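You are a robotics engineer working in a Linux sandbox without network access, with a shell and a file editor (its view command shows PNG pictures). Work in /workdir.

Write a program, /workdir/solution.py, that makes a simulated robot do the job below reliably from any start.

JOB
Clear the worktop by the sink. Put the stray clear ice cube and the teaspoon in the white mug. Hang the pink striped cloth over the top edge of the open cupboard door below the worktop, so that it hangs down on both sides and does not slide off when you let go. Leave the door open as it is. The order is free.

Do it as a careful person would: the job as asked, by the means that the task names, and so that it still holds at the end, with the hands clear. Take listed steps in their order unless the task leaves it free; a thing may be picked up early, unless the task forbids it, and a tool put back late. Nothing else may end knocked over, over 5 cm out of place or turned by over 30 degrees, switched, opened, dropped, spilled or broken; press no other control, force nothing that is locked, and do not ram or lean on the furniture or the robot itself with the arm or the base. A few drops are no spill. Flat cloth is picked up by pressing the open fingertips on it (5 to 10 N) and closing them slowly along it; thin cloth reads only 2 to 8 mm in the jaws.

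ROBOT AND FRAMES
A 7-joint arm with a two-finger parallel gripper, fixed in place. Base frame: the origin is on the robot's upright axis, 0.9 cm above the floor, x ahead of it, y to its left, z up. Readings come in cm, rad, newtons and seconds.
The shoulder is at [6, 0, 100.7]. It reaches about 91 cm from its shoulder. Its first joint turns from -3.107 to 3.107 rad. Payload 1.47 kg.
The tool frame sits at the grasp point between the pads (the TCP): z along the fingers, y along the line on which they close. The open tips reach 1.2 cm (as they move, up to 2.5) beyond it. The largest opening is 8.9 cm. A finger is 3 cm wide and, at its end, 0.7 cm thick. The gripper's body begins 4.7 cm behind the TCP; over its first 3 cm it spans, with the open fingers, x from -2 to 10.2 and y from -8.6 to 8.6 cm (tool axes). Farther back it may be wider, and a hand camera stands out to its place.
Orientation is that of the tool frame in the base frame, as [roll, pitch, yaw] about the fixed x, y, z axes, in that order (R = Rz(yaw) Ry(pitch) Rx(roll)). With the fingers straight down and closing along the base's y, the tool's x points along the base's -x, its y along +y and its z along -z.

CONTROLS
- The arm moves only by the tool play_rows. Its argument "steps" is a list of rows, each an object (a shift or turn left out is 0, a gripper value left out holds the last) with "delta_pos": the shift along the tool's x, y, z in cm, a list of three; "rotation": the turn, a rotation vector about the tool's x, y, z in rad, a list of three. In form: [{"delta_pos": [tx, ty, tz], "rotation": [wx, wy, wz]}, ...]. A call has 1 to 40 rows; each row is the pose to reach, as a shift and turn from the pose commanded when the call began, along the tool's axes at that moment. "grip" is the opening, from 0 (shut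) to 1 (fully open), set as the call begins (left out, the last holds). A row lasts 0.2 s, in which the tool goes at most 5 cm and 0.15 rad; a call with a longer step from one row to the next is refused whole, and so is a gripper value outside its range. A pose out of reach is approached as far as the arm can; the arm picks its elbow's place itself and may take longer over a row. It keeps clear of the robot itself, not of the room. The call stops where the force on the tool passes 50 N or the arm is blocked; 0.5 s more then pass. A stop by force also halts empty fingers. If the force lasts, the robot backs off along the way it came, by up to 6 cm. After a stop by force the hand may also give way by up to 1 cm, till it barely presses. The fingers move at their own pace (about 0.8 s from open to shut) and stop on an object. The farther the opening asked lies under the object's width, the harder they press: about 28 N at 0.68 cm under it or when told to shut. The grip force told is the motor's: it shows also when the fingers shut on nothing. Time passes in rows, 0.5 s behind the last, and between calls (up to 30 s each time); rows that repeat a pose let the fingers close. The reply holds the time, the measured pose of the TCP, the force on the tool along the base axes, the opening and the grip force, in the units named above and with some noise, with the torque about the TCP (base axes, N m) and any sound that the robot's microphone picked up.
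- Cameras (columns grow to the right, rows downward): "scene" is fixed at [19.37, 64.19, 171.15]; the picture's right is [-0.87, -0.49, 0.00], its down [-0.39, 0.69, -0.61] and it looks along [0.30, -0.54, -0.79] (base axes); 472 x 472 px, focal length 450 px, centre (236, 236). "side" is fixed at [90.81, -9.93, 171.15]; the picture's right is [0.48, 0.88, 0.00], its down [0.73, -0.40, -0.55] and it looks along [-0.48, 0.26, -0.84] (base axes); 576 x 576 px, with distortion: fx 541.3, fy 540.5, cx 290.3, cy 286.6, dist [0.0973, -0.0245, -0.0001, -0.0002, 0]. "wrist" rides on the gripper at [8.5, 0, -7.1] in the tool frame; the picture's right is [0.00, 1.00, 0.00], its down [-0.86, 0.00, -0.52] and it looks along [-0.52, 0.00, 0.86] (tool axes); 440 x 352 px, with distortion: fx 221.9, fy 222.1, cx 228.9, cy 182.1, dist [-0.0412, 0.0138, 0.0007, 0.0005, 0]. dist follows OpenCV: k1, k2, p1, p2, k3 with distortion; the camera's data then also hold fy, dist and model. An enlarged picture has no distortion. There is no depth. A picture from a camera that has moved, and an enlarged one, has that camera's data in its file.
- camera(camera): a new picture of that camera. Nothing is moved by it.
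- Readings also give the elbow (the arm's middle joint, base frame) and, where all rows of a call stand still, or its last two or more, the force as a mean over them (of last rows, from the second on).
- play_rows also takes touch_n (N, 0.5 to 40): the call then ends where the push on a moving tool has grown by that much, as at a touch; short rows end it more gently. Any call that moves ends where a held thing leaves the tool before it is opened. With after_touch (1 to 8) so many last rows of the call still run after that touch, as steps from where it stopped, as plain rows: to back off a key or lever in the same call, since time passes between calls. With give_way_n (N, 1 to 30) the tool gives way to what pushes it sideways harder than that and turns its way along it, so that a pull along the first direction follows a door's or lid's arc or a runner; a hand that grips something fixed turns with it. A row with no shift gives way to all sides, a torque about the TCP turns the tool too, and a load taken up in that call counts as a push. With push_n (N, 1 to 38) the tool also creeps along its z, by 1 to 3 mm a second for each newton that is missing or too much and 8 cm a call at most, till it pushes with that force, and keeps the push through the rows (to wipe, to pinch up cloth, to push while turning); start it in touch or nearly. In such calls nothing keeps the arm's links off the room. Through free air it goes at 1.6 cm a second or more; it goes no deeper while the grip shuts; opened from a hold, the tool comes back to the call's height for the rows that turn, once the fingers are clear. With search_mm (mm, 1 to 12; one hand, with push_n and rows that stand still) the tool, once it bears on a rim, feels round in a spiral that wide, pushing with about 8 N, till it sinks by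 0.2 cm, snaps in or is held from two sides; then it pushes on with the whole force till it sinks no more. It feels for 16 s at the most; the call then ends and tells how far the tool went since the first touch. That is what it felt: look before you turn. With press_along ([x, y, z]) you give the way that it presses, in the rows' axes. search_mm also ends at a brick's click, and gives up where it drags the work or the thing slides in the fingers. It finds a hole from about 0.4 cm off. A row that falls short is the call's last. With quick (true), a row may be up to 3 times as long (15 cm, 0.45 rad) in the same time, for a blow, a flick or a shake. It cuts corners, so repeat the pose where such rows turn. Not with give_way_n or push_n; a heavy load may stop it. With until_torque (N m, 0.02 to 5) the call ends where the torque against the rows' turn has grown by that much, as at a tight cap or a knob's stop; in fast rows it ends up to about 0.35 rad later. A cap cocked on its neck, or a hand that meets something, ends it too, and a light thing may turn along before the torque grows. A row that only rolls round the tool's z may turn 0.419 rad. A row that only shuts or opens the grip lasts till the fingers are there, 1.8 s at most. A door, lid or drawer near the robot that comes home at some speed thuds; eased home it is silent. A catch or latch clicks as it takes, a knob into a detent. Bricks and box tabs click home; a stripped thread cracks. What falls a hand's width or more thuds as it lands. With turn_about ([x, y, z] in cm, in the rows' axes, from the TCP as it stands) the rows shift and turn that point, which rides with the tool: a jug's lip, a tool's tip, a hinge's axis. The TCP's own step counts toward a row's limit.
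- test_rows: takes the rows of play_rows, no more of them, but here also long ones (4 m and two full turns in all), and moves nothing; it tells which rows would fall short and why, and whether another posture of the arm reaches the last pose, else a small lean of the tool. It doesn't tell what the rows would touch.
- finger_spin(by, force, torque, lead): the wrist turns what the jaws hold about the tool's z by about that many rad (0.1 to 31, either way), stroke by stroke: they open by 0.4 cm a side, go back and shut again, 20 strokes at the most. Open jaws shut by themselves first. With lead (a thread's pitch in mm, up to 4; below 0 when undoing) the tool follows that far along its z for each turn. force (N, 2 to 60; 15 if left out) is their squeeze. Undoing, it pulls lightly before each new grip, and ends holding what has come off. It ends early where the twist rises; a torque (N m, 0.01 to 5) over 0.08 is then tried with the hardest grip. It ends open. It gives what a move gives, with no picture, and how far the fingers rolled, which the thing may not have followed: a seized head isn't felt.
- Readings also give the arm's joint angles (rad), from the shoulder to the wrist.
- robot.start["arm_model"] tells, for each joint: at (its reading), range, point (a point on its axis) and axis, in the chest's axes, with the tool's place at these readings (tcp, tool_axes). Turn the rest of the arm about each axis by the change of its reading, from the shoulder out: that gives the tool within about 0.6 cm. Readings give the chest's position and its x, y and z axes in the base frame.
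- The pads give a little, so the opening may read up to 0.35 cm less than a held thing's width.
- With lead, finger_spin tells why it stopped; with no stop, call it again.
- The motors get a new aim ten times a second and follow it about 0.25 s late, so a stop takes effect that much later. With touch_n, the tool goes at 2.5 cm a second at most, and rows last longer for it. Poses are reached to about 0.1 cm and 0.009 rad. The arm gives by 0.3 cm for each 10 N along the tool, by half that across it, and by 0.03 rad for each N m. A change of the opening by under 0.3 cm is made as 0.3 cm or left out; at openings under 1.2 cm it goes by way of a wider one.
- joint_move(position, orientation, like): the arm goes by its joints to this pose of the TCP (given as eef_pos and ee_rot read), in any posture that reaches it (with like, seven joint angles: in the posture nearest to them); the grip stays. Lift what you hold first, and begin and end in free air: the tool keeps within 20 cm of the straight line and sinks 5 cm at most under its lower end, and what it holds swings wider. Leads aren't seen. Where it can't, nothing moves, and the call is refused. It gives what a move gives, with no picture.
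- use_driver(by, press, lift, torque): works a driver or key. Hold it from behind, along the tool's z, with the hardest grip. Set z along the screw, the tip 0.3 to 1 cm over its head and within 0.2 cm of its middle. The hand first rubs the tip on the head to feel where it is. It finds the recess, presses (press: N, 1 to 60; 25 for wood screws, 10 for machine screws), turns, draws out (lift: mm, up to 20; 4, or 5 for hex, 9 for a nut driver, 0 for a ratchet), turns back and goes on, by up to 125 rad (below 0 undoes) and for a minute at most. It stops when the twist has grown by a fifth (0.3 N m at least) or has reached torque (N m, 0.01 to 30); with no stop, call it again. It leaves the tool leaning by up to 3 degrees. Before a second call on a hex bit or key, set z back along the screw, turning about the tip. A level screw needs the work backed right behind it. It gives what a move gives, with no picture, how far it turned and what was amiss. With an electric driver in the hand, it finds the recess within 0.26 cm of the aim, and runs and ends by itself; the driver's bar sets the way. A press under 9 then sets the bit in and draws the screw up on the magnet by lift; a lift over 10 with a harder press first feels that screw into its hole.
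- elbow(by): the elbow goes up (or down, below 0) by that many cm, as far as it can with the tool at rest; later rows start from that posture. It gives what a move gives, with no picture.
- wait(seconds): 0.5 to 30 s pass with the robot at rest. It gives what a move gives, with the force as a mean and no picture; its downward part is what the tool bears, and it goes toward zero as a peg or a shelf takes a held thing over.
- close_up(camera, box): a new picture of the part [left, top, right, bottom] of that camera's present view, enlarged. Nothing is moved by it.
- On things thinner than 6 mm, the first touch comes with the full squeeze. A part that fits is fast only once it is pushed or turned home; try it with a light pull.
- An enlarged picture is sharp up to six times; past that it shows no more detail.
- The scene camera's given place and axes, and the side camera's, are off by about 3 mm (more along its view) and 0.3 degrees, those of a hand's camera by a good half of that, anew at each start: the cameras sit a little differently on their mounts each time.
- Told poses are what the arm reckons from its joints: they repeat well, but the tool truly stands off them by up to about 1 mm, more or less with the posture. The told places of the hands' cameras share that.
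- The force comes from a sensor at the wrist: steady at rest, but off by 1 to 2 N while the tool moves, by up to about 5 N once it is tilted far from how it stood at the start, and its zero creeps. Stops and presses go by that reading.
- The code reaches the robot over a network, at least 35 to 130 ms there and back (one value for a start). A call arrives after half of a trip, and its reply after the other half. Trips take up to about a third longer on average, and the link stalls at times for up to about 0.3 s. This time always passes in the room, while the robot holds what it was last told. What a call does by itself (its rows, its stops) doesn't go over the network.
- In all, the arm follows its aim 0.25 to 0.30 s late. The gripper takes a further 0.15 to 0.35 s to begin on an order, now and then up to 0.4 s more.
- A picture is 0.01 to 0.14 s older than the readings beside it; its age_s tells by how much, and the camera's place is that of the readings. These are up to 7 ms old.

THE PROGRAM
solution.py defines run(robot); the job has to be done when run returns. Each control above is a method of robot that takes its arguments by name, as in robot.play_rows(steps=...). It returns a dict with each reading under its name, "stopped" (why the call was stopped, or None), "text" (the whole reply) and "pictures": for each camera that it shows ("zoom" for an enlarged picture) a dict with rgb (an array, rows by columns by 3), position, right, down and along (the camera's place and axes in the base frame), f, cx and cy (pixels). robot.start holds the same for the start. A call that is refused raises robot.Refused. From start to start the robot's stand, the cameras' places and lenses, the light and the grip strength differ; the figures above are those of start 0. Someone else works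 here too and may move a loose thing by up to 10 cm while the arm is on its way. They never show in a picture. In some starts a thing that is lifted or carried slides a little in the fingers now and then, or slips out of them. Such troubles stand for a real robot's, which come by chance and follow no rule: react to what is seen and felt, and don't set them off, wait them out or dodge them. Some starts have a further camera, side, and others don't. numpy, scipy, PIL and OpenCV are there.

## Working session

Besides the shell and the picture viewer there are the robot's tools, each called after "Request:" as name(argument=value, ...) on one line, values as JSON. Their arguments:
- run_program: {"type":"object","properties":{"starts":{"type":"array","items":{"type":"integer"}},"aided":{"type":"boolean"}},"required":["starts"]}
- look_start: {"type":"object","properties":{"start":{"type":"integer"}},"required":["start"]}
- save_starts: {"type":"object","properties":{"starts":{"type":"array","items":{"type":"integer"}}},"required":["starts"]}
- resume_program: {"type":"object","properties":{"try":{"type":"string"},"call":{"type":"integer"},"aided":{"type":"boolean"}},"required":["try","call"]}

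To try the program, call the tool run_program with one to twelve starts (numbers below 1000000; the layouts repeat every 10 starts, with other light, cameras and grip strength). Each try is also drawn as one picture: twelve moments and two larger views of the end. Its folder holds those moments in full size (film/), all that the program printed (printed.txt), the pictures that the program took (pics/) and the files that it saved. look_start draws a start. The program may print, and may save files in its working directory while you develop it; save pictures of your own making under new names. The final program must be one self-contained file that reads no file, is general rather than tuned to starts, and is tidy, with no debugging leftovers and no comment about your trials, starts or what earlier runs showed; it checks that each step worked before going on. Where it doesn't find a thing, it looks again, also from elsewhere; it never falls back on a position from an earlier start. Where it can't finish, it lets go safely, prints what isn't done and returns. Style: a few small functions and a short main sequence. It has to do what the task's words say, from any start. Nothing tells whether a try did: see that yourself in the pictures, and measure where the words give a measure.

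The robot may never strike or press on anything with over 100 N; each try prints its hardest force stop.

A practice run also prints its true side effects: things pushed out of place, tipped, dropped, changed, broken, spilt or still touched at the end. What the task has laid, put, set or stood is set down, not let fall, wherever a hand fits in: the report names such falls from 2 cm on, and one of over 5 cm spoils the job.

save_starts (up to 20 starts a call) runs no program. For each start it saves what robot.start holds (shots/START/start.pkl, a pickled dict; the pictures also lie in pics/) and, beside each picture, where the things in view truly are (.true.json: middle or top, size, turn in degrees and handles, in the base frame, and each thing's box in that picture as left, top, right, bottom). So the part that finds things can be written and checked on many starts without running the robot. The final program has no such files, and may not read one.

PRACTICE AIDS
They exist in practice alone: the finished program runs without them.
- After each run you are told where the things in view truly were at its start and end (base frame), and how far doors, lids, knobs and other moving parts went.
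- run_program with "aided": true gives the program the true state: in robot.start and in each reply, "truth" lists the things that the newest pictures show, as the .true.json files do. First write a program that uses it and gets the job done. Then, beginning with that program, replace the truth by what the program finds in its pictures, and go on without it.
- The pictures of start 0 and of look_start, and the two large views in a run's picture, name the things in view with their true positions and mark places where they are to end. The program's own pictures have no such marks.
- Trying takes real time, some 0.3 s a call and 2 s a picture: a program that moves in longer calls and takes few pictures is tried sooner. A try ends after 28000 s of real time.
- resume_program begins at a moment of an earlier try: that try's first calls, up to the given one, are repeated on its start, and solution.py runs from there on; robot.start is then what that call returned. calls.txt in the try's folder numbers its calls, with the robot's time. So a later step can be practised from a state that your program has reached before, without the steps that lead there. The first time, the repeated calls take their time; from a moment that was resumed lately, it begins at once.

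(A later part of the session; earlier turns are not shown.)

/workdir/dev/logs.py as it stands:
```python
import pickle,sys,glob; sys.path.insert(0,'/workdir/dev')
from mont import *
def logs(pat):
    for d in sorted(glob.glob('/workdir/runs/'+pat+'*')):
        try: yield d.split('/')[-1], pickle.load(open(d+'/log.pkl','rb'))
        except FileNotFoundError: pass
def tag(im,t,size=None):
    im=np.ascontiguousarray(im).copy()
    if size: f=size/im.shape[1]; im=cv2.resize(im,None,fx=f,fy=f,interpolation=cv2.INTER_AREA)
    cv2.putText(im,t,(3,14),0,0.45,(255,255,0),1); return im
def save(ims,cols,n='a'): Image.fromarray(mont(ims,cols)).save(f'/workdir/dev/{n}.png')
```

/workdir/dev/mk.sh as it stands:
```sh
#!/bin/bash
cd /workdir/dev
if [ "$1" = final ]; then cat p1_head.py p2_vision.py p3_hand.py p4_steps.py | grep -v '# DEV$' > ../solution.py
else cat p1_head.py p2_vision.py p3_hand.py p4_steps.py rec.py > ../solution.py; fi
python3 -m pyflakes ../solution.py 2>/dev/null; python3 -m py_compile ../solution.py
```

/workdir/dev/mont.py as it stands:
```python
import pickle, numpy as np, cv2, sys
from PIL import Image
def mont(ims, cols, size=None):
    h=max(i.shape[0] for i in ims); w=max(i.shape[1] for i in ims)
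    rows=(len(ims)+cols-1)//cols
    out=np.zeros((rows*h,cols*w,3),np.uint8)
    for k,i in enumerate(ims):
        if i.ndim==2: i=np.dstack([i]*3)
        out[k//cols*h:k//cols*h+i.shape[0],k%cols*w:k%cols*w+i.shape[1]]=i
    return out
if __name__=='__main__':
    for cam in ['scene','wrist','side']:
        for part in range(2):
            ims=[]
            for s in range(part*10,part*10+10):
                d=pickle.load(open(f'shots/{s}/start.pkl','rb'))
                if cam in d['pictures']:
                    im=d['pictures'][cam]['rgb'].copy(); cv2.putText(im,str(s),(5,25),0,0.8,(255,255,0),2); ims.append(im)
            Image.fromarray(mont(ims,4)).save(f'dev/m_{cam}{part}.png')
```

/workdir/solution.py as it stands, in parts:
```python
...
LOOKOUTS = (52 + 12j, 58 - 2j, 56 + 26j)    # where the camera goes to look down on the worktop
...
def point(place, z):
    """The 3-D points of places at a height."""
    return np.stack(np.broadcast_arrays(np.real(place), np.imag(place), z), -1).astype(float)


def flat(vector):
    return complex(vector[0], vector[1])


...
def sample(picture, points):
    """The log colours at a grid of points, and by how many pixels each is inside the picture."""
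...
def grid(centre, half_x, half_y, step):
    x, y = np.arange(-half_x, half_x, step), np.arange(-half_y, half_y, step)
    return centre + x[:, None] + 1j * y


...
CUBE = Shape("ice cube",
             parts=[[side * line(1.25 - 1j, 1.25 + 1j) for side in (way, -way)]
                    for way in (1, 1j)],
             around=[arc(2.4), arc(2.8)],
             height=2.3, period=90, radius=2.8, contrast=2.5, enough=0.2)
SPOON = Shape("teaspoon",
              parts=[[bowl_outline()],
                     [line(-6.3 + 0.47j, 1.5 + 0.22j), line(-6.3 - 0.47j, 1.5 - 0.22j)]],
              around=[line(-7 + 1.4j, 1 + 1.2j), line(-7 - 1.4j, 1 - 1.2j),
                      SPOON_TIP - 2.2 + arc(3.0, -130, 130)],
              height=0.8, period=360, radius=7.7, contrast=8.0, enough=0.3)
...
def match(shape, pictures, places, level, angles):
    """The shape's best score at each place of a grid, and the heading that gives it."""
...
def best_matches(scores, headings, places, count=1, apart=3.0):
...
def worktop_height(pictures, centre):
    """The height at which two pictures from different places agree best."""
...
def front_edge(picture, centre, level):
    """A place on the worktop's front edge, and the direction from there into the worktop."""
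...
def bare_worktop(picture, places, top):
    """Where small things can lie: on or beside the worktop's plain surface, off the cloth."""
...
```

Request:
run_program(starts=[50,51,52,53,54,55,56,57], aided=true)

```text
start 50: the program ran to its end; ended at 339 s after 171 calls; force stops 0; side effects: none; picture: runs/012_start50/film.png
truly, at the start (base frame, cm): ice cube middle [71.4, 14.1, 91.4], turned -4.0 degrees; mug middle [62.7, 32.6, 94.9], turned 86.0 degrees; teaspoon middle [59.4, 15.0, 90.8], turned -4.0 degrees; bar cloth middle [72.5, -10.1, 90.2], its own corners [[58.2, 6.9, 90.4], [55.7, -23.3, 90.3], [85.9, -26.4, 90.3], [88.4, 3.8, 90.2]], 100% lying open
truly, at the end (base frame, cm): ice cube middle [63.0, 30.9, 92.1], turned 28.0 degrees; mug middle [62.7, 32.5, 94.9], turned 87.0 degrees; teaspoon middle [75.3, 27.7, 90.9], turned -171.0 degrees; bar cloth middle [31.6, 38.1, 65.5], its own corners [[48.1, 34.6, 56.3], [21.4, 45.3, 53.2], [21.4, 35.4, 65.4], [38.8, 33.1, 62.0]], 21% lying open
truly, parts that move: right sink unit sink cupboard door turns from 0 (shut) to 94 (open) degrees: 80.5 at the start, 80.5 to 80.5 on the way, 80.5 at the end
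plan {'cube': np.int64(1), 'spoon': np.int64(3), 'cloth': 2}
DROP cube take_cube 0.93 [ 70.9  14.2 105.2]
Setback: the jaws are empty
  in mug: mug 0.71 cube 0.23 handle 0.05
  hover 0.46 0.11
  inside True 1.5 score 0.30 off 0.3
  in mug: mug 0.71 cube 0.73 handle 0.05
  in mug: mug 0.71 cube 0.76 handle 0.06
  bowl 0.46 0.0+0.0j
DROP spoon hover_over_mug 0.68 [ 63.2  26.7 111.9]
Setback: the jaws are empty
  in mug: mug 0.70 cube 0.72 handle 0.06
  in mug: mug 0.69 cube 0.73 handle 0.04
Setback: the hand has no room at the teaspoon
  in mug: mug 0.69 cube 0.73 handle 0.05
  in mug: mug 0.69 cube 0.74 handle 0.05
Setback: the hand has no room at the teaspoon
  in mug: mug 0.70 cube 0.70 handle 0.05
  in mug: mug 0.69 cube 0.77 handle 0.05
Setback: the hand has no room at the teaspoon
  in mug: mug 0.69 cube 0.72 handle 0.05
  door 0.88 drop 17.0 length 37.75
  cloth area 837 shown 552 differs 0.0
DROP cloth take_cloth 0.68 [ 59.8  -9.2 107.5]
Setback: the jaws are empty
  hanging 0.0 0.0
  door 0.87 drop 17.0 length 37.75
  cloth area 662 shown 480 differs 3.5
  hanging 24.0 14.5
Not done: the teaspoon is not in the mug

start 51: the program ran to its end; ended at 333 s after 175 calls; force stops 0; side effects: none; picture: runs/012_start51/film.png
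truly, at the start (base frame, cm): ice cube middle [67.4, 17.3, 92.8], turned -1.0 degrees; mug middle [57.6, 35.2, 96.3], turned 89.0 degrees; teaspoon middle [55.4, 17.4, 92.3], turned -1.0 degrees; bar cloth middle [70.1, -6.8, 91.6], its own corners [[54.7, 9.2, 91.8], [54.2, -21.1, 91.7], [84.5, -22.2, 91.7], [85.1, 8.1, 91.6]], 100% lying open
truly, at the end (base frame, cm): ice cube middle [58.1, 33.9, 93.5], turned 32.0 degrees; mug middle [57.5, 35.2, 96.3], turned 89.0 degrees; teaspoon middle [61.6, 28.5, 92.3], turned -115.0 degrees; bar cloth middle [23.2, 36.7, 66.9], its own corners [[38.3, 35.5, 58.6], [12.0, 39.9, 53.6], [10.2, 34.8, 66.9], [25.0, 26.8, 70.0]], 20% lying open
truly, parts that move: right sink unit sink cupboard door turns from 0 (shut) to 94 (open) degrees: 86.6 at the start, 86.6 to 86.6 on the way, 86.6 at the end
plan {'cube': np.int64(1), 'spoon': np.int64(3), 'cloth': 2}
DROP cube take_cube 0.96 [ 66.7  17.3 107. ]
Setback: the jaws are empty
  in mug: mug 0.72 cube 0.23 handle 0.04
  hover 0.43 0.00
  inside True 1.4 score 0.32 off 0.4
  in mug: mug 0.72 cube 0.71 handle 0.05
  in mug: mug 0.72 cube 0.67 handle 0.05
Setback: the jaws are empty
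  in mug: mug 0.73 cube 0.68 handle 0.06
  in mug: mug 0.72 cube 0.69 handle 0.05
DROP spoon spoon_into_mug 0.85 [ 57.5  18.3 112.4]
Setback: the jaws are empty
  in mug: mug 0.68 cube 0.70 handle 0.06
  in mug: mug 0.67 cube 0.68 handle 0.06
Setback: the hand has no room at the teaspoon
  in mug: mug 0.68 cube 0.65 handle 0.06
  in mug: mug 0.67 cube 0.66 handle 0.07
Setback: the hand has no room at the teaspoon
  in mug: mug 0.69 cube 0.68 handle 0.06
  door 0.89 drop 17.5 length 38.5
  cloth area 870 shown 549 differs 0.0
DROP cloth take_cloth 0.63 [ 57.7  -7.2 108.1]
Setback: the jaws are empty
  hanging 0.0 0.0
  door 0.88 drop 17.5 length 38.5
  cloth area 663 shown 475 differs 10.1
  hanging 24.0 16.25
Not done: the teaspoon is not in the mug

start 52: the program ran to its end; ended at 405 s after 221 calls; force stops 0; side effects: bar cloth on the floor; picture: runs/012_start52/film.png
truly, at the start (base frame, cm): ice cube middle [71.5, 11.3, 92.2], turned -4.0 degrees; mug middle [62.6, 29.6, 95.6], turned 86.0 degrees; teaspoon middle [59.5, 12.0, 91.6], turned -4.0 degrees; bar cloth middle [72.9, -13.0, 91.0], its own corners [[58.4, 3.8, 91.1], [56.2, -26.4, 91.0], [86.5, -29.1, 91.0], [88.6, 1.1, 91.0]], 100% lying open
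truly, at the end (base frame, cm): ice cube middle [63.9, 27.7, 92.9], turned -65.0 degrees; mug middle [62.6, 29.7, 95.6], turned 86.0 degrees; teaspoon middle [75.7, 25.0, 91.7], turned -146.0 degrees; bar cloth middle [31.5, 40.5, 1.2], its own corners [[50.0, 43.1, 0.3], [20.5, 48.0, 0.0], [15.9, 40.4, 0.1], [33.3, 40.3, 0.1]], 40% lying open
truly, parts that move: top sink unit drawer slides from 0 (shut) to 475 (open) mm: 0 at the start, 0 to 0 on the way, 0 at the end; second sink unit drawer slides from 0 (shut) to 475 (open) mm: 0 at the start, 0 to 0 on the way, 0 at the end; third sink unit drawer slides from 0 (shut) to 475 (open) mm: 0 at the start, 0 to 0 on the way, 0 at the end; right sink unit sink cupboard door turns from 0 (shut) to 94 (open) degrees: 85.1 at the start, 85.1 to 85.1 on the way, 85.1 at the end
plan {'cube': np.int64(1), 'spoon': np.int64(3), 'cloth': 2}
DROP cube take_cube 0.93 [ 71.3  11.5 105.9]
Setback: the jaws are empty
  in mug: mug 0.68 cube 0.17 handle 0.06
  hover 0.37 0.11
  inside True 1.6 score 0.27 off 0.2
  in mug: mug 0.69 cube 0.67 handle 0.05
  in mug: mug 0.69 cube 0.67 handle 0.05
  bowl 0.50 -0.1+0.1j
DROP spoon hover_over_mug 0.67 [ 63.4  23.8 112.8]
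Setback: the jaws are empty
  in mug: mug 0.67 cube 0.68 handle 0.05
  in mug: mug 0.67 cube 0.69 handle 0.05
Setback: the hand has no room at the teaspoon
  in mug: mug 0.67 cube 0.67 handle 0.06
  in mug: mug 0.67 cube 0.68 handle 0.05
Setback: the hand has no room at the teaspoon
  in mug: mug 0.67 cube 0.65 handle 0.05
  in mug: mug 0.67 cube 0.68 handle 0.06
Setback: the hand has no room at the teaspoon
  in mug: mug 0.67 cube 0.68 handle 0.05
  door 0.89 drop 17.2 length 38.75
  cloth area 848 shown 545 differs 0.0
DROP cloth take_cloth 0.85 [ 60.2 -12.1 110.7]
Setback: the jaws are empty
  hanging 0.0 0.0
  door 0.87 drop 17.5 length 39.0
  cloth area 459 shown 510 differs 2.1
  hanging 0.0 0.0
  door 0.86 drop 17.2 length 38.75
Setback: the cloth is not to be seen
  hanging 0.0 0.0
  door 0.86 drop 17.5 length 38.5
Setback: the cloth is not to be seen
  hanging 0.0 0.0
Not done: the teaspoon is not in the mug; the cloth does not hang over the door

start 53: the program ran to its end; ended at 438 s after 236 calls; force stops 0; side effects: bar cloth on the floor; picture: runs/012_start53/film.png
truly, at the start (base frame, cm): ice cube middle [68.5, 20.6, 92.3], turned 3.0 degrees; mug middle [57.7, 37.9, 95.7], turned 93.0 degrees; teaspoon middle [56.5, 20.1, 91.7], turned 3.0 degrees; bar cloth middle [72.5, -3.3, 91.1], its own corners [[56.2, 11.8, 91.2], [57.4, -18.5, 91.1], [87.8, -17.9, 91.2], [86.6, 12.4, 91.1]], 100% lying open
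truly, at the end (base frame, cm): ice cube middle [53.1, 26.4, 92.3], turned 53.0 degrees; mug middle [57.7, 37.9, 95.7], turned 93.0 degrees; teaspoon middle [65.6, 38.4, 91.7], turned -125.0 degrees; bar cloth middle [24.1, 47.3, 1.1], its own corners [[35.8, 55.2, 0.1], [11.9, 52.1, 1.3], [15.6, 50.2, 0.1], [26.1, 43.5, 0.1]], 26% lying open
truly, parts that move: right sink unit sink cupboard door turns from 0 (shut) to 94 (open) degrees: 81.2 at the start, 81.2 to 81.2 on the way, 81.2 at the end
plan {'cube': np.int64(2), 'spoon': np.int64(3), 'cloth': 2}
Setback: the arm falls short of its aim
  in mug: mug 0.72 cube 0.21 handle 0.05
Setback: the arm falls short of its aim
  in mug: mug 0.73 cube 0.18 handle 0.06
Setback: the arm falls short of its aim
  in mug: mug 0.73 cube 0.20 handle 0.05
DROP cube hover_over_mug 0.82 [ 58.5  32.5 107. ]
Setback: the jaws are empty
  in mug: mug 0.78 cube 0.20 handle 0.07
  in mug: mug 0.78 cube 0.20 handle 0.05
  bowl 0.49 -0.1-0.0j
DROP spoon hover_over_mug 0.51 [ 59.1  29.4 113. ]
Setback: the jaws are empty
  in mug: mug 0.75 cube 0.19 handle 0.07
  in mug: mug 0.75 cube 0.20 handle 0.06
Setback: the hand has no room at the teaspoon
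  in mug: mug 0.75 cube 0.19 handle 0.06
  in mug: mug 0.75 cube 0.19 handle 0.06
Setback: the hand has no room at the teaspoon
  in mug: mug 0.74 cube 0.20 handle 0.06
  in mug: mug 0.75 cube 0.21 handle 0.07
Setback: the hand has no room at the teaspoon
  in mug: mug 0.75 cube 0.18 handle 0.07
  door 0.93 drop 17.5 length 37.75
  cloth area 849 shown 558 differs 0.0
DROP cloth take_cloth 0.55 [ 60.3  -4.2 106.3]
Setback: the jaws are empty
  hanging 0.0 0.0
  door 0.93 drop 17.5 length 37.75
  cloth area 491 shown 449 differs 8.9
  hanging 0.0 0.0
  door 0.90 drop 17.5 length 37.75
Setback: the cloth is not to be seen
  hanging 0.0 0.0
  door 0.87 drop 17.5 length 38.0
Setback: the cloth is not to be seen
  hanging 0.0 0.0
Not done: the ice cube is not in the mug; the teaspoon is not in the mug; the cloth does not hang over the door

start 54: the program ran to its end; ended at 327 s after 177 calls; force stops 0; side effects: bar cloth on the floor; picture: runs/012_start54/film.png
truly, at the start (base frame, cm): ice cube middle [67.1, 9.7, 92.7], turned -5.0 degrees; mug middle [58.6, 28.3, 96.1], turned 85.0 degrees; teaspoon middle [55.2, 10.7, 92.1], turned -5.0 degrees; bar cloth middle [68.0, -14.6, 91.4], its own corners [[53.8, 2.5, 91.6], [51.1, -27.6, 91.5], [81.3, -30.9, 91.5], [84.0, -0.8, 91.4]], 100% lying open
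truly, at the end (base frame, cm): ice cube middle [59.0, 26.9, 93.4], turned 28.0 degrees; mug middle [58.4, 28.2, 96.1], turned 86.0 degrees; teaspoon middle [59.1, 26.7, 97.8], turned -157.0 degrees; bar cloth middle [24.6, 31.7, 1.0], its own corners [[43.2, 30.2, 0.4], [16.0, 27.9, 0.4], [6.0, 26.1, 0.5], [35.3, 18.8, 0.4]], 60% lying open
truly, parts that move: top sink unit drawer slides from 0 (shut) to 475 (open) mm: 0 at the start, 0 to 0 on the way, 0 at the end; second sink unit drawer slides from 0 (shut) to 475 (open) mm: 0 at the start, 0 to 0 on the way, 0 at the end; right sink unit sink cupboard door turns from 0 (shut) to 94 (open) degrees: 90 at the start, 90 to 90 on the way, 90 at the end
plan {'cube': np.int64(1), 'spoon': np.int64(3), 'cloth': 2}
DROP cube take_cube 0.61 [ 66.7   9.8 102.5]
Setback: the jaws are empty
  in mug: mug 0.73 cube 0.17 handle 0.05
  hover 0.40 0.15
  inside True 1.5 score 0.29 off 0.2
  in mug: mug 0.73 cube 0.68 handle 0.07
  in mug: mug 0.73 cube 0.68 handle 0.05
  bowl 0.57 -0.1+0.1j
DROP spoon hover_over_mug 0.99 [ 58.8  27.5 113. ]
Setback: the jaws are empty
  in mug: mug 0.67 cube 0.51 handle 0.67
  door 0.90 drop 17.5 length 38.0
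  cloth area 846 shown 551 differs 0.0
DROP cloth take_cloth 0.66 [ 55.5 -13.4 108.5]
Setback: the jaws are empty
  hanging 0.0 0.0
  door 0.94 drop 17.5 length 38.5
  cloth area 658 shown 482 differs 0.2
  hanging 0.0 0.0
  door 0.94 drop 17.8 length 38.5
Setback: the cloth is not to be seen
  hanging 0.0 0.0
  door 0.94 drop 17.5 length 38.25
Setback: the cloth is not to be seen
  hanging 0.0 0.0
Not done: the cloth does not hang over the door

start 55: the program ran to its end; ended at 384 s after 200 calls; force stops 0; side effects: bar cloth on the floor; picture: runs/012_start55/film.png
truly, at the start (base frame, cm): ice cube middle [68.9, 18.3, 91.8], turned 5.0 degrees; mug middle [57.4, 35.1, 95.3], turned 95.0 degrees; teaspoon middle [57.0, 17.2, 91.2], turned 5.0 degrees; bar cloth middle [73.9, -5.5, 90.6], its own corners [[57.1, 9.0, 90.8], [59.5, -21.2, 90.7], [89.8, -19.3, 90.7], [87.4, 10.8, 90.6]], 100% lying open
truly, at the end (base frame, cm): ice cube middle [58.5, 33.8, 92.5], turned 34.0 degrees; mug middle [57.4, 35.1, 95.3], turned 95.0 degrees; teaspoon middle [57.2, 34.9, 97.3], turned -114.0 degrees; bar cloth middle [25.1, 40.6, 0.9], its own corners [[37.8, 49.0, 0.7], [15.9, 42.7, 1.7], [15.9, 34.4, -0.1], [36.7, 40.3, -0.3]], 28% lying open
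truly, parts that move: top sink unit drawer slides from 0 (shut) to 475 (open) mm: 0 at the start, 0 to 0 on the way, 0 at the end; second sink unit drawer slides from 0 (shut) to 475 (open) mm: 0 at the start, 0 to 0 on the way, 0 at the end; right sink unit sink cupboard door turns from 0 (shut) to 94 (open) degrees: 87.6 at the start, 87.6 to 87.6 on the way, 87.6 at the end
plan {'cube': np.int64(1), 'spoon': np.int64(1), 'cloth': 2}
DROP cube take_cube 0.39 [68.3 18.3 98.9]
Setback: the jaws are empty
  in mug: mug 0.65 cube 0.16 handle 0.06
  hover 0.42 0.05
  inside True 1.6 score 0.31 off 0.4
  in mug: mug 0.65 cube 0.68 handle 0.05
  in mug: mug 0.66 cube 0.68 handle 0.05
DROP spoon take_spoon 0.57 [ 54.2  16.9 100.3]
Setback: the jaws are empty
  in mug: mug 0.64 cube 0.67 handle 0.05
  in mug: mug 0.65 cube 0.65 handle 0.05
  bowl 0.60 0.0+0.1j
  hover 0.41 0.14
  inside True 4.5 score 0.34 off 0.8
  in mug: mug 0.61 cube 0.59 handle 0.51
  door 0.88 drop 17.2 length 38.25
  cloth area 855 shown 550 differs 0.0
DROP cloth take_cloth 0.61 [ 61.8  -6.6 106.8]
Setback: the jaws are empty
  hanging 0.0 0.0
  door 0.89 drop 17.2 length 38.25
  cloth area 514 shown 441 differs 5.8
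  hanging 0.0 0.0
  door 0.88 drop 17.2 length 38.5
Setback: the cloth is not to be seen
  hanging 0.0 0.0
  door 0.87 drop 17.2 length 38.75
Setback: the cloth is not to be seen
  hanging 0.0 0.0
Not done: the cloth does not hang over the door

start 56: the program ran to its end; ended at 475 s after 242 calls; force stops 0; side effects: bar cloth on the floor; picture: runs/012_start56/film.png
truly, at the start (base frame, cm): ice cube middle [72.1, 12.1, 92.4], turned -5.0 degrees; mug middle [63.7, 30.7, 95.9], turned 85.0 degrees; teaspoon middle [60.1, 13.1, 91.9], turned -5.0 degrees; bar cloth middle [72.8, -12.2, 91.2], its own corners [[58.7, 5.0, 91.4], [55.8, -25.1, 91.3], [85.9, -28.7, 91.3], [88.9, 1.4, 91.2]], 100% lying open
truly, at the end (base frame, cm): ice cube middle [64.7, 29.3, 93.1], turned 27.0 degrees; mug middle [63.7, 30.5, 95.9], turned 86.0 degrees; teaspoon middle [63.4, 30.4, 97.9], turned -117.0 degrees; bar cloth middle [29.8, 36.9, 1.3], its own corners [[40.8, 42.0, 0.2], [26.8, 39.3, 3.6], [16.2, 34.4, 0.2], [30.1, 33.2, 0.2]], 24% lying open
truly, parts that move: top sink unit drawer slides from 0 (shut) to 475 (open) mm: 0 at the start, 0 to 0 on the way, 0 at the end; right sink unit sink cupboard door turns from 0 (shut) to 94 (open) degrees: 92.3 at the start, 92.3 to 92.3 on the way, 92.3 at the end
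plan {'cube': np.int64(1), 'spoon': np.int64(1), 'cloth': 2}
DROP cube take_cube 0.36 [71.2 11.9 99. ]
Setback: the jaws are empty
  in mug: mug 0.77 cube 0.18 handle 0.05
  hover 0.41 0.00
  inside True 1.3 score 0.33 off 0.4
  in mug: mug 0.77 cube 0.65 handle 0.05
  in mug: mug 0.76 cube 0.63 handle 0.04
Setback: the jaws are empty
  in mug: mug 0.76 cube 0.61 handle 0.05
  in mug: mug 0.76 cube 0.61 handle 0.06
Setback: the jaws are empty
  in mug: mug 0.76 cube 0.62 handle 0.06
  in mug: mug 0.76 cube 0.62 handle 0.05
  bowl 0.27 -1.8-3.2j
Setback: the teaspoon does not sit in the jaws as it should
  in mug: mug 0.77 cube 0.65 handle 0.05
  in mug: mug 0.76 cube 0.59 handle 0.06
  bowl 0.56 -0.0-0.2j
  hover 0.43 1.01
  hover 0.44 0.00
  inside True 4.1 score 0.31 off 0.6
  in mug: mug 0.71 cube 0.60 handle 0.32
  door 0.85 drop 18.0 length 38.25
  cloth area 869 shown 556 differs 0.0
DROP cloth take_cloth 0.6 [ 60.2 -11.5 107.2]
Setback: the jaws are empty
  hanging 0.0 0.0
  door 0.86 drop 17.5 length 37.75
  cloth area 498 shown 469 differs 0.1
  hanging 0.0 0.0
  door 0.85 drop 17.8 length 38.0
Setback: the cloth is not to be seen
  hanging 0.0 0.0
  door 0.86 drop 17.8 length 37.75
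Setback: the cloth is not to be seen
  hanging 0.0 0.0
Not done: the cloth does not hang over the door

start 57: the program ran to its end; ended at 360 s after 182 calls; force stops 0; side effects: none; picture: runs/012_start57/film.png
truly, at the start (base frame, cm): ice cube middle [65.9, 15.9, 91.4], turned 0.0 degrees; mug middle [55.9, 33.7, 94.9], turned 90.0 degrees; teaspoon middle [53.9, 15.9, 90.9], turned 0.0 degrees; bar cloth middle [68.9, -8.2, 90.2], its own corners [[53.3, 7.6, 90.4], [53.2, -22.6, 90.3], [83.6, -23.4, 90.3], [83.7, 6.9, 90.2]], 100% lying open
truly, at the end (base frame, cm): ice cube middle [56.8, 32.1, 92.1], turned 33.0 degrees; mug middle [55.9, 33.6, 94.9], turned 90.0 degrees; teaspoon middle [55.6, 33.0, 96.7], turned -114.0 degrees; bar cloth middle [23.0, 33.2, 66.7], its own corners [[34.4, 35.3, 57.8], [8.5, 35.6, 63.2], [19.6, 32.2, 56.5], [28.7, 29.5, 60.2]], 18% lying open
truly, parts that move: right sink unit sink cupboard door turns from 0 (shut) to 94 (open) degrees: 87.5 at the start, 87.5 to 87.5 on the way, 87.5 at the end
plan {'cube': np.int64(1), 'spoon': np.int64(2), 'cloth': 2}
DROP cube take_cube 0.34 [65.5 15.5 97.8]
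Setback: the jaws are empty
  in mug: mug 0.72 cube 0.23 handle 0.05
  hover 0.40 0.05
  inside True 1.4 score 0.31 off 0.3
  in mug: mug 0.73 cube 0.68 handle 0.07
  in mug: mug 0.72 cube 0.72 handle 0.05
Setback: the jaws are empty
  in mug: mug 0.72 cube 0.68 handle 0.04
  in mug: mug 0.69 cube 0.68 handle 0.05
DROP spoon take_spoon 0.88 [ 48.6  15.7 103.8]
Setback: the jaws are empty
  in mug: mug 0.74 cube 0.72 handle 0.04
  in mug: mug 0.75 cube 0.69 handle 0.05
  bowl 0.61 -0.3-0.2j
  hover 0.46 0.50
  inside True 4.6 score 0.38 off 0.9
  in mug: mug 0.65 cube 0.60 handle 0.91
  door 0.86 drop 17.8 length 38.75
  cloth area 856 shown 549 differs 0.0
DROP cloth take_cloth 0.86 [ 55.6  -9.  110.1]
Setback: the jaws are empty
  hanging 0.0 0.0
  door 0.86 drop 17.2 length 38.25
  cloth area 427 shown 466 differs 0.0
  hanging 22.0 7.75
All three steps are done.
```

```bash
cd /workdir; cat dev/tr.sh; grep -v '^pic' runs/012_start53/trace.txt | sed -n 5,22p | cut -c1-330
```

```text
#!/bin/bash
# tr.sh run from to
sed -n "$2,$3p" /workdir/runs/$1/trace.txt | sed -e 's/ j=\[[^]]*\]//' -e 's/<achieve[^ ]*//' -e "s/, ('bar[^)]*)//; s/the force on the tool.*//; s/<spoon_into_mug//; s/<cube_into_mug//; s/enlarged<close_up<//; s/ \[\]$//; s/np.float64//" -e 's/\(\.[0-9][0-9]\)[0-9]\{4,\}/\1/' | cut -c1-${4:-220}
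18.1 move<_faulty<look_closely<find<take_cube {'grip': 1} p=[68.04, 47.48, 110.8] r=[-3.135, -0.543, 0.646] w=8.88 F=[-0.4, 0.4, 0.7] j=[0.607, 0.946, 0.194, 0.429, -0.176, 1.229, 0.042]  []
20.5 unwind<withdraw<achieve {} p=[48.42, 11.93, 131.55] r=[3.141, -0.546, -0.003] w=8.88 F=[-0.5, 0.2, 0.3] j=[0.288, -0.326, 0.061, 1.553, -0.166, 1.398, 0.34]  []
23.4 move<_faulty<look_closely<find<look_into_mug {'grip': 1} p=[54.52, 33.89, 110.92] r=[-3.14, -0.537, 0.609] w=8.88 F=[-0.8, 0.6, 1.0] j=[0.461, -0.01, 0.147, 1.855, 0.005, 0.759, -0.003]  []
25.2 unwind<withdraw<achieve {} p=[48.34, 11.87, 131.63] r=[-3.137, -0.545, -0.002] w=8.88 F=[-0.3, 0.1, 0.5] j=[0.283, -0.326, 0.061, 1.552, -0.155, 1.401, 0.332]  []
28.3 move<_faulty<look_closely<find<cube_into_mug {'grip': 1} p=[54.71, 33.85, 110.65] r=[3.141, -0.536, 0.607] w=8.88 F=[-0.8, 0.2, 0.5] j=[0.452, -0.003, 0.154, 1.855, 0.002, 0.756, -0.002]  []
31.3 move<_faulty<look_out<survey<find {'grip': 1} p=[48.32, 11.89, 131.54] r=[-3.14, -0.55, 0.0] w=8.88 F=[-0.4, 0.1, 0.2] j=[0.262, -0.333, 0.077, 1.564, -0.15, 1.389, 0.328]  []
40.4 move<_faulty<look_closely<find<take_cube {'grip': 1} p=[67.67, 44.08, 115.01] r=[-3.14, -0.539, 0.525] w=8.88 F=[-0.7, 0.2, 0.5] j=[0.592, 0.902, 0.225, 0.372, -0.264, 1.34, 0.148]  []
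42.6 unwind<withdraw<achieve {} p=[48.37, 11.92, 131.55] r=[3.14, -0.544, 0.004] w=8.88 F=[-0.5, 0.0, 0.5] j=[0.253, -0.326, 0.084, 1.555, -0.148, 1.396, 0.325]  []
45.5 move<_faulty<look_closely<find<look_into_mug {'grip': 1} p=[54.81, 34.0, 110.86] r=[-3.14, -0.541, 0.604] w=8.88 F=[-0.7, 0.5, 0.8] j=[0.426, -0.002, 0.182, 1.848, 0.0, 0.754, 0.003]  []
47.5 unwind<withdraw<achieve {} p=[48.4, 11.91, 131.6] r=[-3.134, -0.544, -0.005] w=8.88 F=[-0.4, 0.2, 0.5] j=[0.25, -0.326, 0.084, 1.552, -0.145, 1.398, 0.328]  []
50.3 move<_faulty<look_closely<find<cube_into_mug {'grip': 1} p=[54.6, 33.71, 110.67] r=[3.138, -0.534, 0.611] w=8.88 F=[-0.4, 0.4, 0.6] j=[0.424, -0.01, 0.182, 1.861, 0.0, 0.756, -0.003]  []
53.3 move<_faulty<look_out<survey<find {'grip': 1} p=[48.28, 11.96, 131.45] r=[3.142, -0.546, -0.002] w=8.88 F=[-0.4, 0.3, 0.1] j=[0.232, -0.333, 0.101, 1.562, -0.143, 1.393, 0.325]  []
62.6 move<_faulty<look_closely<find<take_cube {'grip': 1} p=[67.69, 44.12, 115.23] r=[3.14, -0.546, 0.529] w=8.88 F=[-0.7, 0.3, 0.2] j=[0.59, 0.913, 0.255, 0.353, -0.295, 1.346, 0.15]  []
65.0 unwind<withdraw<achieve {} p=[48.4, 11.94, 131.58] r=[3.142, -0.544, 0.002] w=8.88 F=[-0.3, 0.2, 0.3] j=[0.255, -0.325, 0.084, 1.552, -0.148, 1.4, 0.325]  []
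67.8 move<_faulty<look_closely<find<look_into_mug {'grip': 1} p=[54.74, 33.98, 110.8] r=[-3.14, -0.539, 0.606] w=8.88 F=[-0.7, 0.4, 0.6] j=[0.428, -0.003, 0.182, 1.852, 0.002, 0.752, 0.0]  []
70.5 unwind<withdraw<achieve {} p=[48.43, 12.0, 131.58] r=[3.142, -0.541, 0.0] w=8.88 F=[-0.4, 0.3, 0.5] j=[0.251, -0.321, 0.086, 1.545, -0.148, 1.405, 0.326]  []
74.1 move<_faulty<look_closely<find<cube_into_mug {'grip': 1} p=[54.71, 33.71, 110.86] r=[3.138, -0.541, 0.606] w=8.88 F=[-0.7, 0.5, 0.5] j=[0.424, -0.01, 0.182, 1.861, -0.003, 0.75, 0.005]  []
77.2 move<_faulty<look_out<survey<find {'grip': 1} p=[48.44, 11.87, 131.58] r=[3.142, -0.547, 0.003] w=8.88 F=[-0.3, 0.4, 0.4] j=[0.232, -0.326, 0.096, 1.553, -0.138, 1.395, 0.316]  []
```

```bash
cd /workdir; for s in 012_start51 012_start56 012_start57 010_start39 011_start41; do echo == $s; grep -B4 "left the tool" runs/$s/trace.txt | sed -e 's/j=\[[^]]*\]//' -e 's/_faulty<//g' | cut -c1-260; done
```

```text
== 012_start51
92.2 move<touch_down<take_spoon<spoon_into_mug {'grip': 0.29213483146067415} p=[52.49, 17.4, 110.4] r=[3.138, -0.845, -0.002] w=2.55 F=[0.3, 0.3, 0.5]   []
98.8 move<touch_down<take_spoon<spoon_into_mug {'touch_n': 4} p=[52.47, 17.37, 95.85] r=[3.138, -0.838, -0.002] w=2.55 F=[0.3, -0.1, 0.6]   []
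101.8 move<touch_down<take_spoon<spoon_into_mug {'touch_n': 3} p=[52.44, 17.42, 94.35] r=[3.14, -0.838, 0.005] w=2.55 F=[-0.2, -0.2, 1.4]  stopped in row 12: the force on the tool changed by as much as was asked; the commanded pose now lies on the r []
103.2 grip<hold<take_spoon<spoon_into_mug<achieve {'grip': 0.0} p=[52.43, 17.42, 94.36] r=[3.14, -0.838, 0.005] w=0.75 F=[0.0, 0.2, 1.1]   []
104.6 move<take_spoon<spoon_into_mug<achieve {} p=[52.45, 17.43, 100.33] r=[3.14, -0.836, 0.007] w=0.0 F=[0.2, 0.7, 0.0]  stopped in row 5: the held thing left the tool; the commanded pose is now the measured one []
== 012_start56
98.6 move<touch_down<take_spoon<spoon_into_mug {'grip': 0.29213483146067415} p=[56.97, 13.1, 109.97] r=[3.134, -0.841, -0.086] w=2.61 F=[-0.3, -0.2, -0.5]   []
105.3 move<touch_down<take_spoon<spoon_into_mug {'touch_n': 4} p=[57.0, 13.15, 95.49] r=[-3.138, -0.834, -0.092] w=2.61 F=[-0.5, 0.0, -0.3]   []
108.6 move<touch_down<take_spoon<spoon_into_mug {'touch_n': 3} p=[56.94, 13.16, 93.94] r=[-3.14, -0.834, -0.092] w=2.61 F=[-0.2, 0.0, 0.3]  stopped in row 13: the force on the tool changed by as much as was asked; the commanded pose now lies on the r []
109.8 grip<hold<take_spoon<spoon_into_mug<achieve {'grip': 0.0} p=[56.93, 13.16, 93.94] r=[-3.14, -0.834, -0.092] w=0.75 F=[-0.4, 0.1, 0.0]   []
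111.2 move<take_spoon<spoon_into_mug<achieve {} p=[56.92, 13.16, 99.87] r=[-3.138, -0.832, -0.092] w=0.0 F=[-0.6, -0.3, -0.3]  stopped in row 4: the held thing left the tool; the commanded pose is now the measured one []
--
130.2 move<touch_down<take_spoon<spoon_into_mug {'grip': 0.29213483146067415} p=[56.27, 12.88, 109.98] r=[3.142, -0.845, -0.087] w=2.55 F=[-0.2, 0.0, -0.5]   []
136.9 move<touch_down<take_spoon<spoon_into_mug {'touch_n': 4} p=[56.21, 12.92, 95.47] r=[-3.14, -0.833, -0.089] w=2.55 F=[-0.3, 0.0, -0.5]   []
140.1 move<touch_down<take_spoon<spoon_into_mug {'touch_n': 3} p=[56.23, 12.85, 93.93] r=[-3.141, -0.834, -0.087] w=2.55 F=[-0.4, 0.0, -0.2]  stopped in row 13: the force on the tool changed by as much as was asked; the commanded pose now lies on the r []
141.7 grip<hold<take_spoon<spoon_into_mug<achieve {'grip': 0.0} p=[56.23, 12.85, 93.94] r=[-3.141, -0.836, -0.087] w=0.75 F=[-0.3, -0.1, -0.3]   []
143.9 move<take_spoon<spoon_into_mug<achieve {} p=[56.17, 12.89, 104.76] r=[3.141, -0.834, -0.087] w=0.0 F=[-0.2, -0.2, -0.5]  stopped in row 8: the held thing left the tool; the commanded pose is now the measured one []
== 012_start57
99.3 move<touch_down<take_spoon<spoon_into_mug {'grip': 0.29213483146067415} p=[51.19, 15.62, 108.96] r=[3.142, -0.841, 0.0] w=2.61 F=[-0.4, 0.0, 0.0]   []
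105.9 move<touch_down<take_spoon<spoon_into_mug {'touch_n': 4} p=[51.04, 15.53, 94.46] r=[3.142, -0.841, 0.0] w=2.61 F=[-0.2, 0.0, 0.1]   []
109.1 move<touch_down<take_spoon<spoon_into_mug {'touch_n': 3} p=[51.13, 15.58, 92.92] r=[3.138, -0.832, 0.002] w=2.61 F=[-0.7, 0.0, 0.9]  stopped in row 13: the force on the tool changed by as much as was asked; the commanded pose now lies on the r []
110.5 grip<hold<take_spoon<spoon_into_mug<achieve {'grip': 0.0} p=[51.12, 15.58, 92.92] r=[3.138, -0.832, 0.002] w=0.7 F=[-0.4, 0.2, 0.3]   []
112.4 move<take_spoon<spoon_into_mug<achieve {} p=[51.03, 15.62, 102.41] r=[3.14, -0.831, 0.002] w=0.0 F=[-0.3, 0.4, 0.0]  stopped in row 7: the held thing left the tool; the commanded pose is now the measured one []
== 010_start39
70.3 move<touch_down<take_spoon<spoon_into_mug<achieve {'touch_n': 4} p=[55.12, 13.11, 94.61] r=[-3.136, -0.838, -0.105] w=2.6 F=[-0.6, 0.2, 0.2]   []
73.5 move<touch_down<take_spoon<spoon_into_mug<achieve {'touch_n': 3} p=[55.18, 12.98, 93.13] r=[-3.138, -0.84, -0.106] w=2.6 F=[-0.3, 0.2, 0.7]  stopped in row 13: the force on the tool changed by as much as was asked; the commanded pose now lies on the r []
74.9 grip<hold<take_spoon<spoon_into_mug<achieve {'grip': 0.0} p=[55.16, 13.07, 93.12] r=[-3.138, -0.838, -0.106] w=0.78 F=[-0.6, 0.4, 0.0]   []
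77.4 move<take_spoon<spoon_into_mug<achieve {} p=[55.09, 13.05, 105.54] r=[-3.135, -0.845, -0.11] w=0.78 F=[-0.6, 0.4, -0.2]   []
81.6 move<spoon_into_mug<achieve {} p=[60.35, 13.51, 111.02] r=[-3.006, 0.321, -2.056] w=0.0 F=[-0.5, 0.1, -0.5]  stopped in row 18: the held thing left the tool; the commanded pose is now the measured one []
== 011_start41
64.5 move<touch_down<take_spoon<spoon_into_mug<achieve {'grip': 0.29213483146067415} p=[52.45, 17.32, 110.38] r=[3.14, -0.836, 0.002] w=2.56 F=[-0.5, 0.4, 0.0]   []
71.0 move<touch_down<take_spoon<spoon_into_mug<achieve {'touch_n': 4} p=[52.52, 17.31, 95.78] r=[3.14, -0.836, 0.0] w=2.56 F=[-0.5, 0.7, 0.0]   []
74.2 move<touch_down<take_spoon<spoon_into_mug<achieve {'touch_n': 3} p=[52.51, 17.25, 94.37] r=[-3.137, -0.841, -0.003] w=2.6 F=[-0.9, 0.3, 0.7]  stopped in row 13: the force on the tool changed by as much as was asked; the commanded pose now lies on the r []
75.3 grip<hold<take_spoon<spoon_into_mug<achieve {'grip': 0.0} p=[52.5, 17.25, 94.37] r=[-3.137, -0.841, -0.003] w=0.76 F=[-0.6, 0.5, -0.2]   []
77.1 move<take_spoon<spoon_into_mug<achieve {} p=[52.51, 17.29, 103.16] r=[-3.137, -0.841, -0.003] w=0.0 F=[-0.7, 0.3, -0.2]  stopped in row 7: the held thing left the tool; the commanded pose is now the measured one []
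```

```bash
cd /workdir; cat dev/inhand.py; python3 dev/inhand.py 010 011 012 2>&1 | cut -c1-200 | head -90
```

```text
import sys,time; sys.path.insert(0,'/workdir/dev')
from logs import *
exec(open('/workdir/dev/p1_head.py').read())
for pre in sys.argv[1:]:
  for n,L in logs(pre):
    out=n[-4:]
    for e in L:
        if e['p'] is None: continue
        R=Rotation.from_euler('xyz',e['rot']).as_matrix(); T=e['truth']
        if 'hover_over_mug<cube' in e['who'] and 'ice cube' in e['now']:
            out+=' cube %s'%np.round(R.T@(np.array(T['ice cube']['centre'])-e['p']),1)
        if 'spoon_into' in e['who'] and e['width'] and .3<e['width']<1.2 and 'teaspoon' in e['now']:
            t=T['teaspoon']; out+=' | spoon %s %s w%.2f'%(np.round(R.T@(np.array(t['centre'])-e['p']),1),t['tilt'],e['width'])
    print(out)
rt30 cube [-0.5 -0.   2.9] | spoon [ 0.2 -0.   3.3] 73 w0.72 | spoon [0.1 0.  3.3] 73 w0.72
rt31 cube [0.3 0.1 2.4] | spoon [ 0.3 -0.1  3.5] 72 w0.73 | spoon [ 0.3 -0.1  3.5] 72 w0.73
rt32 cube [0.1 0.  2.5] | spoon [ 0.3 -0.1  3.5] 73 w0.77 | spoon [ 0.3 -0.   3.4] 72 w0.77
rt33 cube [0.3 0.  2.6] | spoon [ 0.6 -0.   3.6] 72 w0.76 | spoon [ 0.5 -0.   3.5] 72 w0.76
rt34 cube [0.2 0.  2.6] | spoon [0.5 0.  3.6] 72 w0.76 | spoon [ 0.5 -0.   3.7] 72 w0.76
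rt35 cube [0.1 0.  2.5] | spoon [ 0.3 -0.   3.5] 72 w0.72 | spoon [ 0.4 -0.   3.5] 72 w0.72
rt36 cube [0.3 0.1 2.5] | spoon [ 0.5 -0.   3.6] 72 w0.76 | spoon [ 0.4 -0.   3.6] 71 w0.76
rt37 cube [0.2 0.1 2.6] | spoon [ 0.5 -0.1  3.6] 72 w0.76 | spoon [ 0.5 -0.1  3.6] 72 w0.76
rt38 cube [0.3 0.  2.9] | spoon [ 0.4 -0.   3.6] 73 w0.76 | spoon [ 0.4 -0.1  3.6] 73 w0.73
rt39 cube [0.1 0.  2.6] | spoon [ 0.5 -0.   3.6] 104 w0.78 | spoon [0.3 0.  3.5] 104 w0.78
rt40 cube [ 0.2 -0.   2.2] | spoon [0.4 0.  3.6] 72 w0.76 | spoon [0.4 0.  3.5] 72 w0.76 | spoon [ 0.3 -0.   3.5] 72 w0.76
rt41 cube [-0.   0.   2.5] | spoon [ 0.5 -0.   3.6] 74 w0.71 | spoon [0.5 0.  3.7] 74 w0.71 | spoon [0.5 0.  3.7] 74 w0.76
rt42 cube [-0.  -0.1  2.4] | spoon [0.3 0.1 3.5] 72 w0.73 | spoon [0.3 0.1 3.5] 72 w0.73 | spoon [0.3 0.1 3.5] 72 w0.73
rt43 cube [ 0.2 -0.   2.3] | spoon [0.5 0.  3.7] 73 w0.77 | spoon [0.6 0.  3.7] 72 w0.77 | spoon [0.6 0.  3.7] 72 w0.77
rt45 cube [ 0.1 -0.2  2.4] | spoon [0.3 0.1 3.7] 72 w0.72 | spoon [0.3 0.1 3.6] 72 w0.72 | spoon [0.3 0.2 3.6] 72 w0.72
rt47 cube [ 0.2 -0.   2.3] | spoon [ 0.4 -0.   3.5] 72 w0.72 | spoon [ 0.3 -0.1  3.6] 72 w0.72 | spoon [0.4 0.  3.5] 71 w0.72
rt50 cube [0.1 0.1 2.3] | spoon [0.4 0.  3.6] 72 w0.72
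rt51 cube [0.1 0.  2.7]
rt52 cube [-0.6  0.   2.1] | spoon [0.1 0.  3.3] 73 w0.72
rt53 | spoon [0.5 0.1 3.7] 72 w0.77
rt54 cube [ 0.2 -0.   2.4] | spoon [ 0.5 -0.   3.6] 73 w0.78
rt55 cube [0.2 0.  2.3] | spoon [ 0.5 -0.   3.5] 72 w0.77 | spoon [ 0.4 -0.   3.6] 72 w0.77 | spoon [ 0.4 -0.   3.5] 71 w0.77
rt56 cube [ 0.3 -0.   2.4] | spoon [ 0.6 -0.1  3.7] 74 w0.75 | spoon [ 0.6 -0.   3.9] 74 w0.75 | spoon [ 0.6 -0.1  3.9] 74 w0.75 | spoon [ 0.7 -0.1  3.7] 74 w0.75
rt57 cube [-0.1 -0.1  2.5] | spoon [ 0.1 -0.   3.5] 73 w0.70 | spoon [0.2 0.  3.5] 73 w0.70 | spoon [ 0.1 -0.   3.4] 73 w0.70
```

```bash
cd /workdir; dev/mk.sh final; cat > dev/t.py <<'E'
import sys; sys.path.insert(0,'/workdir'); sys.path.insert(0,'/workdir/dev')
from logs import *
from solution import *
for name,log in logs('012_start53'):
    for i,e in enumerate(log[:12]): print(i,e['who'])
    ims=[tag(e['pic']['rgb'],str(i),440) for i,e in list(enumerate(log))[2:11]]
    save(ims,3)
E
python3 dev/t.py
```

```text
0 picture<__init__
1 picture<__init__
2 picture<look_out<survey<find<cube_into_mug
3 enlarged<survey<find<cube_into_mug<achieve
4 enlarged<survey<find<cube_into_mug<achieve
5 enlarged<survey<find<cube_into_mug<achieve
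6 enlarged<survey<find<cube_into_mug<achieve
7 enlarged<survey<find<cube_into_mug<achieve
8 enlarged<survey<find<cube_into_mug<achieve
9 enlarged<close_up<look_closely<find<cube_into_mug
10 enlarged<close_up<look_closely<find<look_into_mug
11 enlarged<close_up<look_closely<find<cube_into_mug
```

View /workdir/dev/a.png

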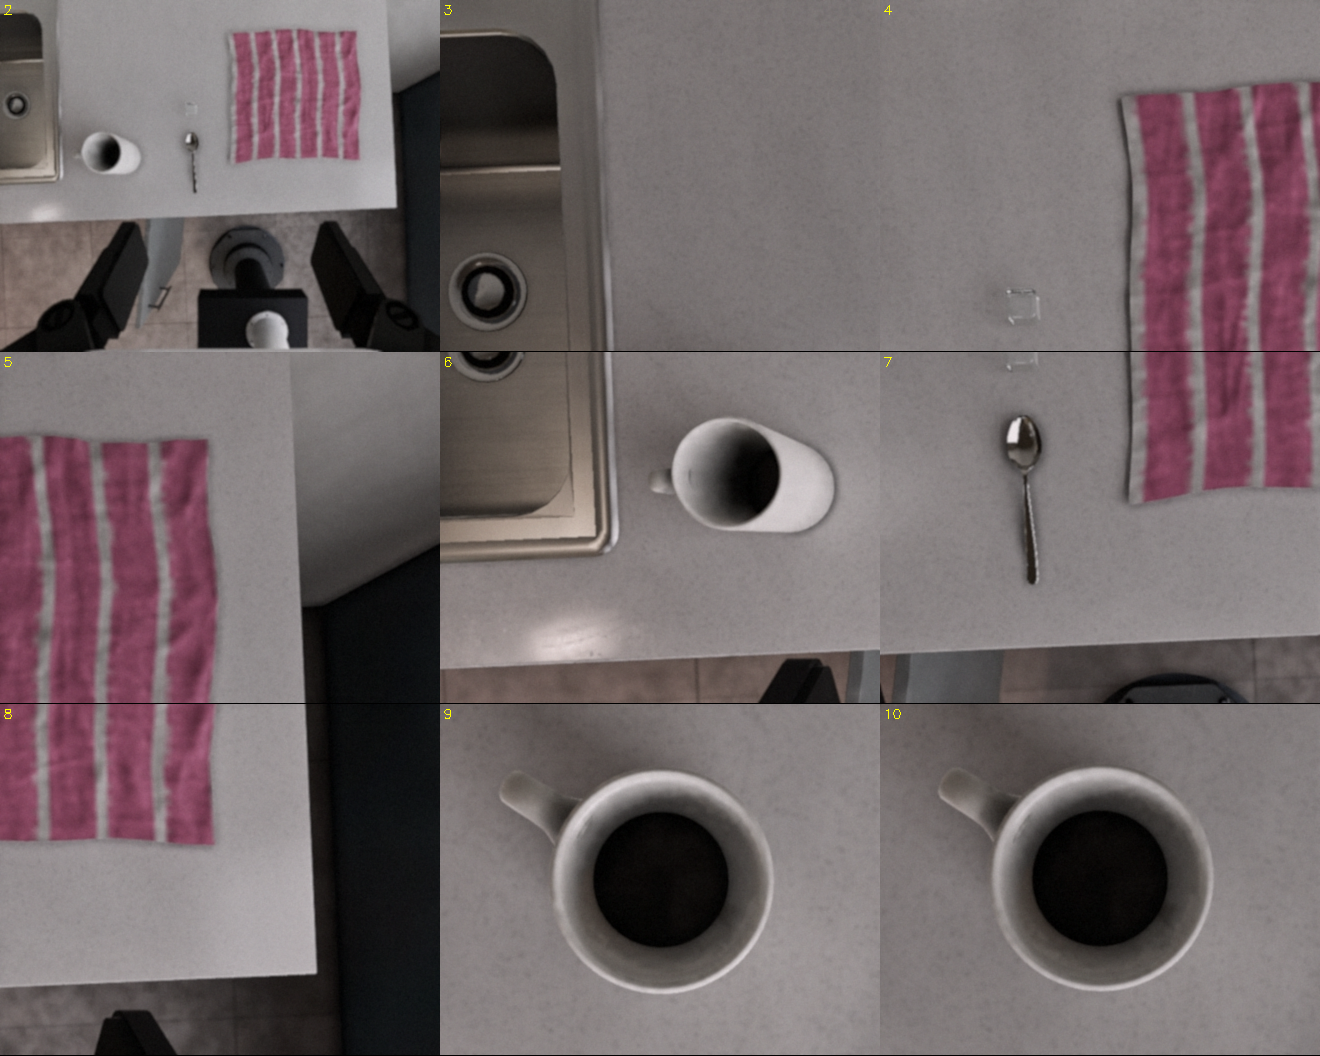

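```bash
cd /workdir; cat > dev/leads.py <<'E'
import sys; sys.path.insert(0,'/workdir'); sys.path.insert(0,'/workdir/dev')
from logs import *
from solution import *
from multiprocessing import Pool
class T(Worktop):
    def __init__(s,log):
        pictures=[e['pic'] for e in log[:2]]
        s.level = worktop_height(pictures, LOOKOUTS[0] + 14)
        s.edge, s.inward = front_edge(pictures[0], LOOKOUTS[0] - 2, s.level)
        strip = point(s.edge + s.inward * grid(5, 3, 12, 0.5), s.level)
        s.white = np.median(sample(pictures[0], strip)[0], (0, 1))
def one(a):
    name,log=a; top=T(log); out=name+' '
    places = grid(LOOKOUTS[0] + 14, 29, 45, 0.125)
    bare = bare_worktop(log[2]['pic'], places, top)
    tiles=[e['pic'] for e in log[3:9]]
    for shape,key in ((CUBE,'ice cube'),(SPOON,'teaspoon')):
        scores, headings = match(shape, tiles, places, top.level, np.arange(0, shape.period, 6))
        leads = best_matches(scores * bare, headings, places, count=3)
        t=flat(log[2]['truth'][key]['centre'])
        out+=' | '+' '.join(('*%.2f'%l.score if abs(l.place-t)<1.5 else '%.2f@%.0f,%.0f'%(l.score,l.place.real,l.place.imag)) for l in leads)
    return out
if __name__=='__main__':
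    L=[x for p in sys.argv[1:] for x in logs(p)]
    with Pool(4) as p:
        for o in p.imap(one,L): print(o)
E
nproc; time python3 dev/leads.py 010 011 012
```

```text
2
010_start30  | *0.35 0.31@68,-32 0.24@71,-32 | *0.58 0.37@81,4 0.34@65,6
010_start31  | *0.44 0.23@76,-29 0.22@44,-26 | *0.65 0.38@78,8 0.35@43,-16
010_start32  | *0.65 0.30@82,45 0.30@64,36 | *0.62 0.35@87,51 0.33@81,1
010_start33  | *0.49 0.23@48,-24 0.21@80,-25 | *0.62 0.31@63,12 0.31@59,52
010_start34  | *0.62 0.21@42,-11 0.20@42,-14 | *0.64 0.39@77,-0 0.35@41,-15
010_start35  | *0.64 0.20@57,42 0.18@82,-27 | *0.69 0.33@58,49 0.33@80,10
010_start36  | *0.58 0.26@45,-29 0.21@65,37 | *0.60 0.36@82,2 0.29@65,4
010_start37  | *0.46 0.25@45,52 0.24@78,-30 | *0.59 0.40@76,7 0.35@42,-16
010_start38  | *0.45 0.37@73,55 0.31@42,31 | *0.54 0.34@76,12 0.31@51,-27
010_start39  | *0.29 0.25@42,-29 0.24@83,44 | *0.62 0.39@80,1 0.33@88,50
011_start40  | *0.50 0.30@71,-32 0.24@68,-32 | *0.66 0.39@81,4 0.33@64,6
011_start41  | *0.35 0.24@77,-29 0.24@44,-26 | *0.58 0.37@78,8 0.36@43,-15
011_start42  | *0.40 0.29@82,45 0.27@46,-30 | *0.59 0.38@81,2 0.36@87,51
011_start43  | *0.36 0.28@80,55 0.25@76,55 | *0.50 0.32@59,52 0.30@62,12
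011_start45  | *0.40 0.21@80,-27 0.19@57,42 | *0.63 0.39@80,10 0.35@43,39
011_start47  | *0.62 0.24@56,41 0.23@44,-28 | *0.68 0.39@77,7 0.38@42,41
012_start50  | *0.32 0.30@70,-32 0.23@68,-32 | *0.65 0.39@81,4 0.34@64,6
012_start51  | *0.53 0.25@76,-29 0.19@58,42 | *0.68 0.38@78,8 0.36@61,9
012_start52  | *0.36 0.24@47,-30 0.21@64,36 | *0.59 0.34@82,2 0.32@60,51
012_start53  | 0.32@76,55 *0.29 0.28@83,55 | *0.55 0.32@80,12 0.31@73,11
012_start54  | *0.52 0.24@43,-10 0.21@42,-13 | *0.61 0.36@77,0 0.36@41,-15
012_start55  | *0.60 0.20@57,42 0.19@74,-28 | *0.63 0.36@80,10 0.32@56,-29
012_start56  | *0.41 0.24@45,-29 0.22@65,37 | *0.57 0.41@81,2 0.33@65,4
012_start57  | *0.55 0.26@46,52 0.22@44,-28 | *0.60 0.40@76,6 0.39@42,40
real	1m17.620s
user	2m29.578s
sys	0m2.352s
```

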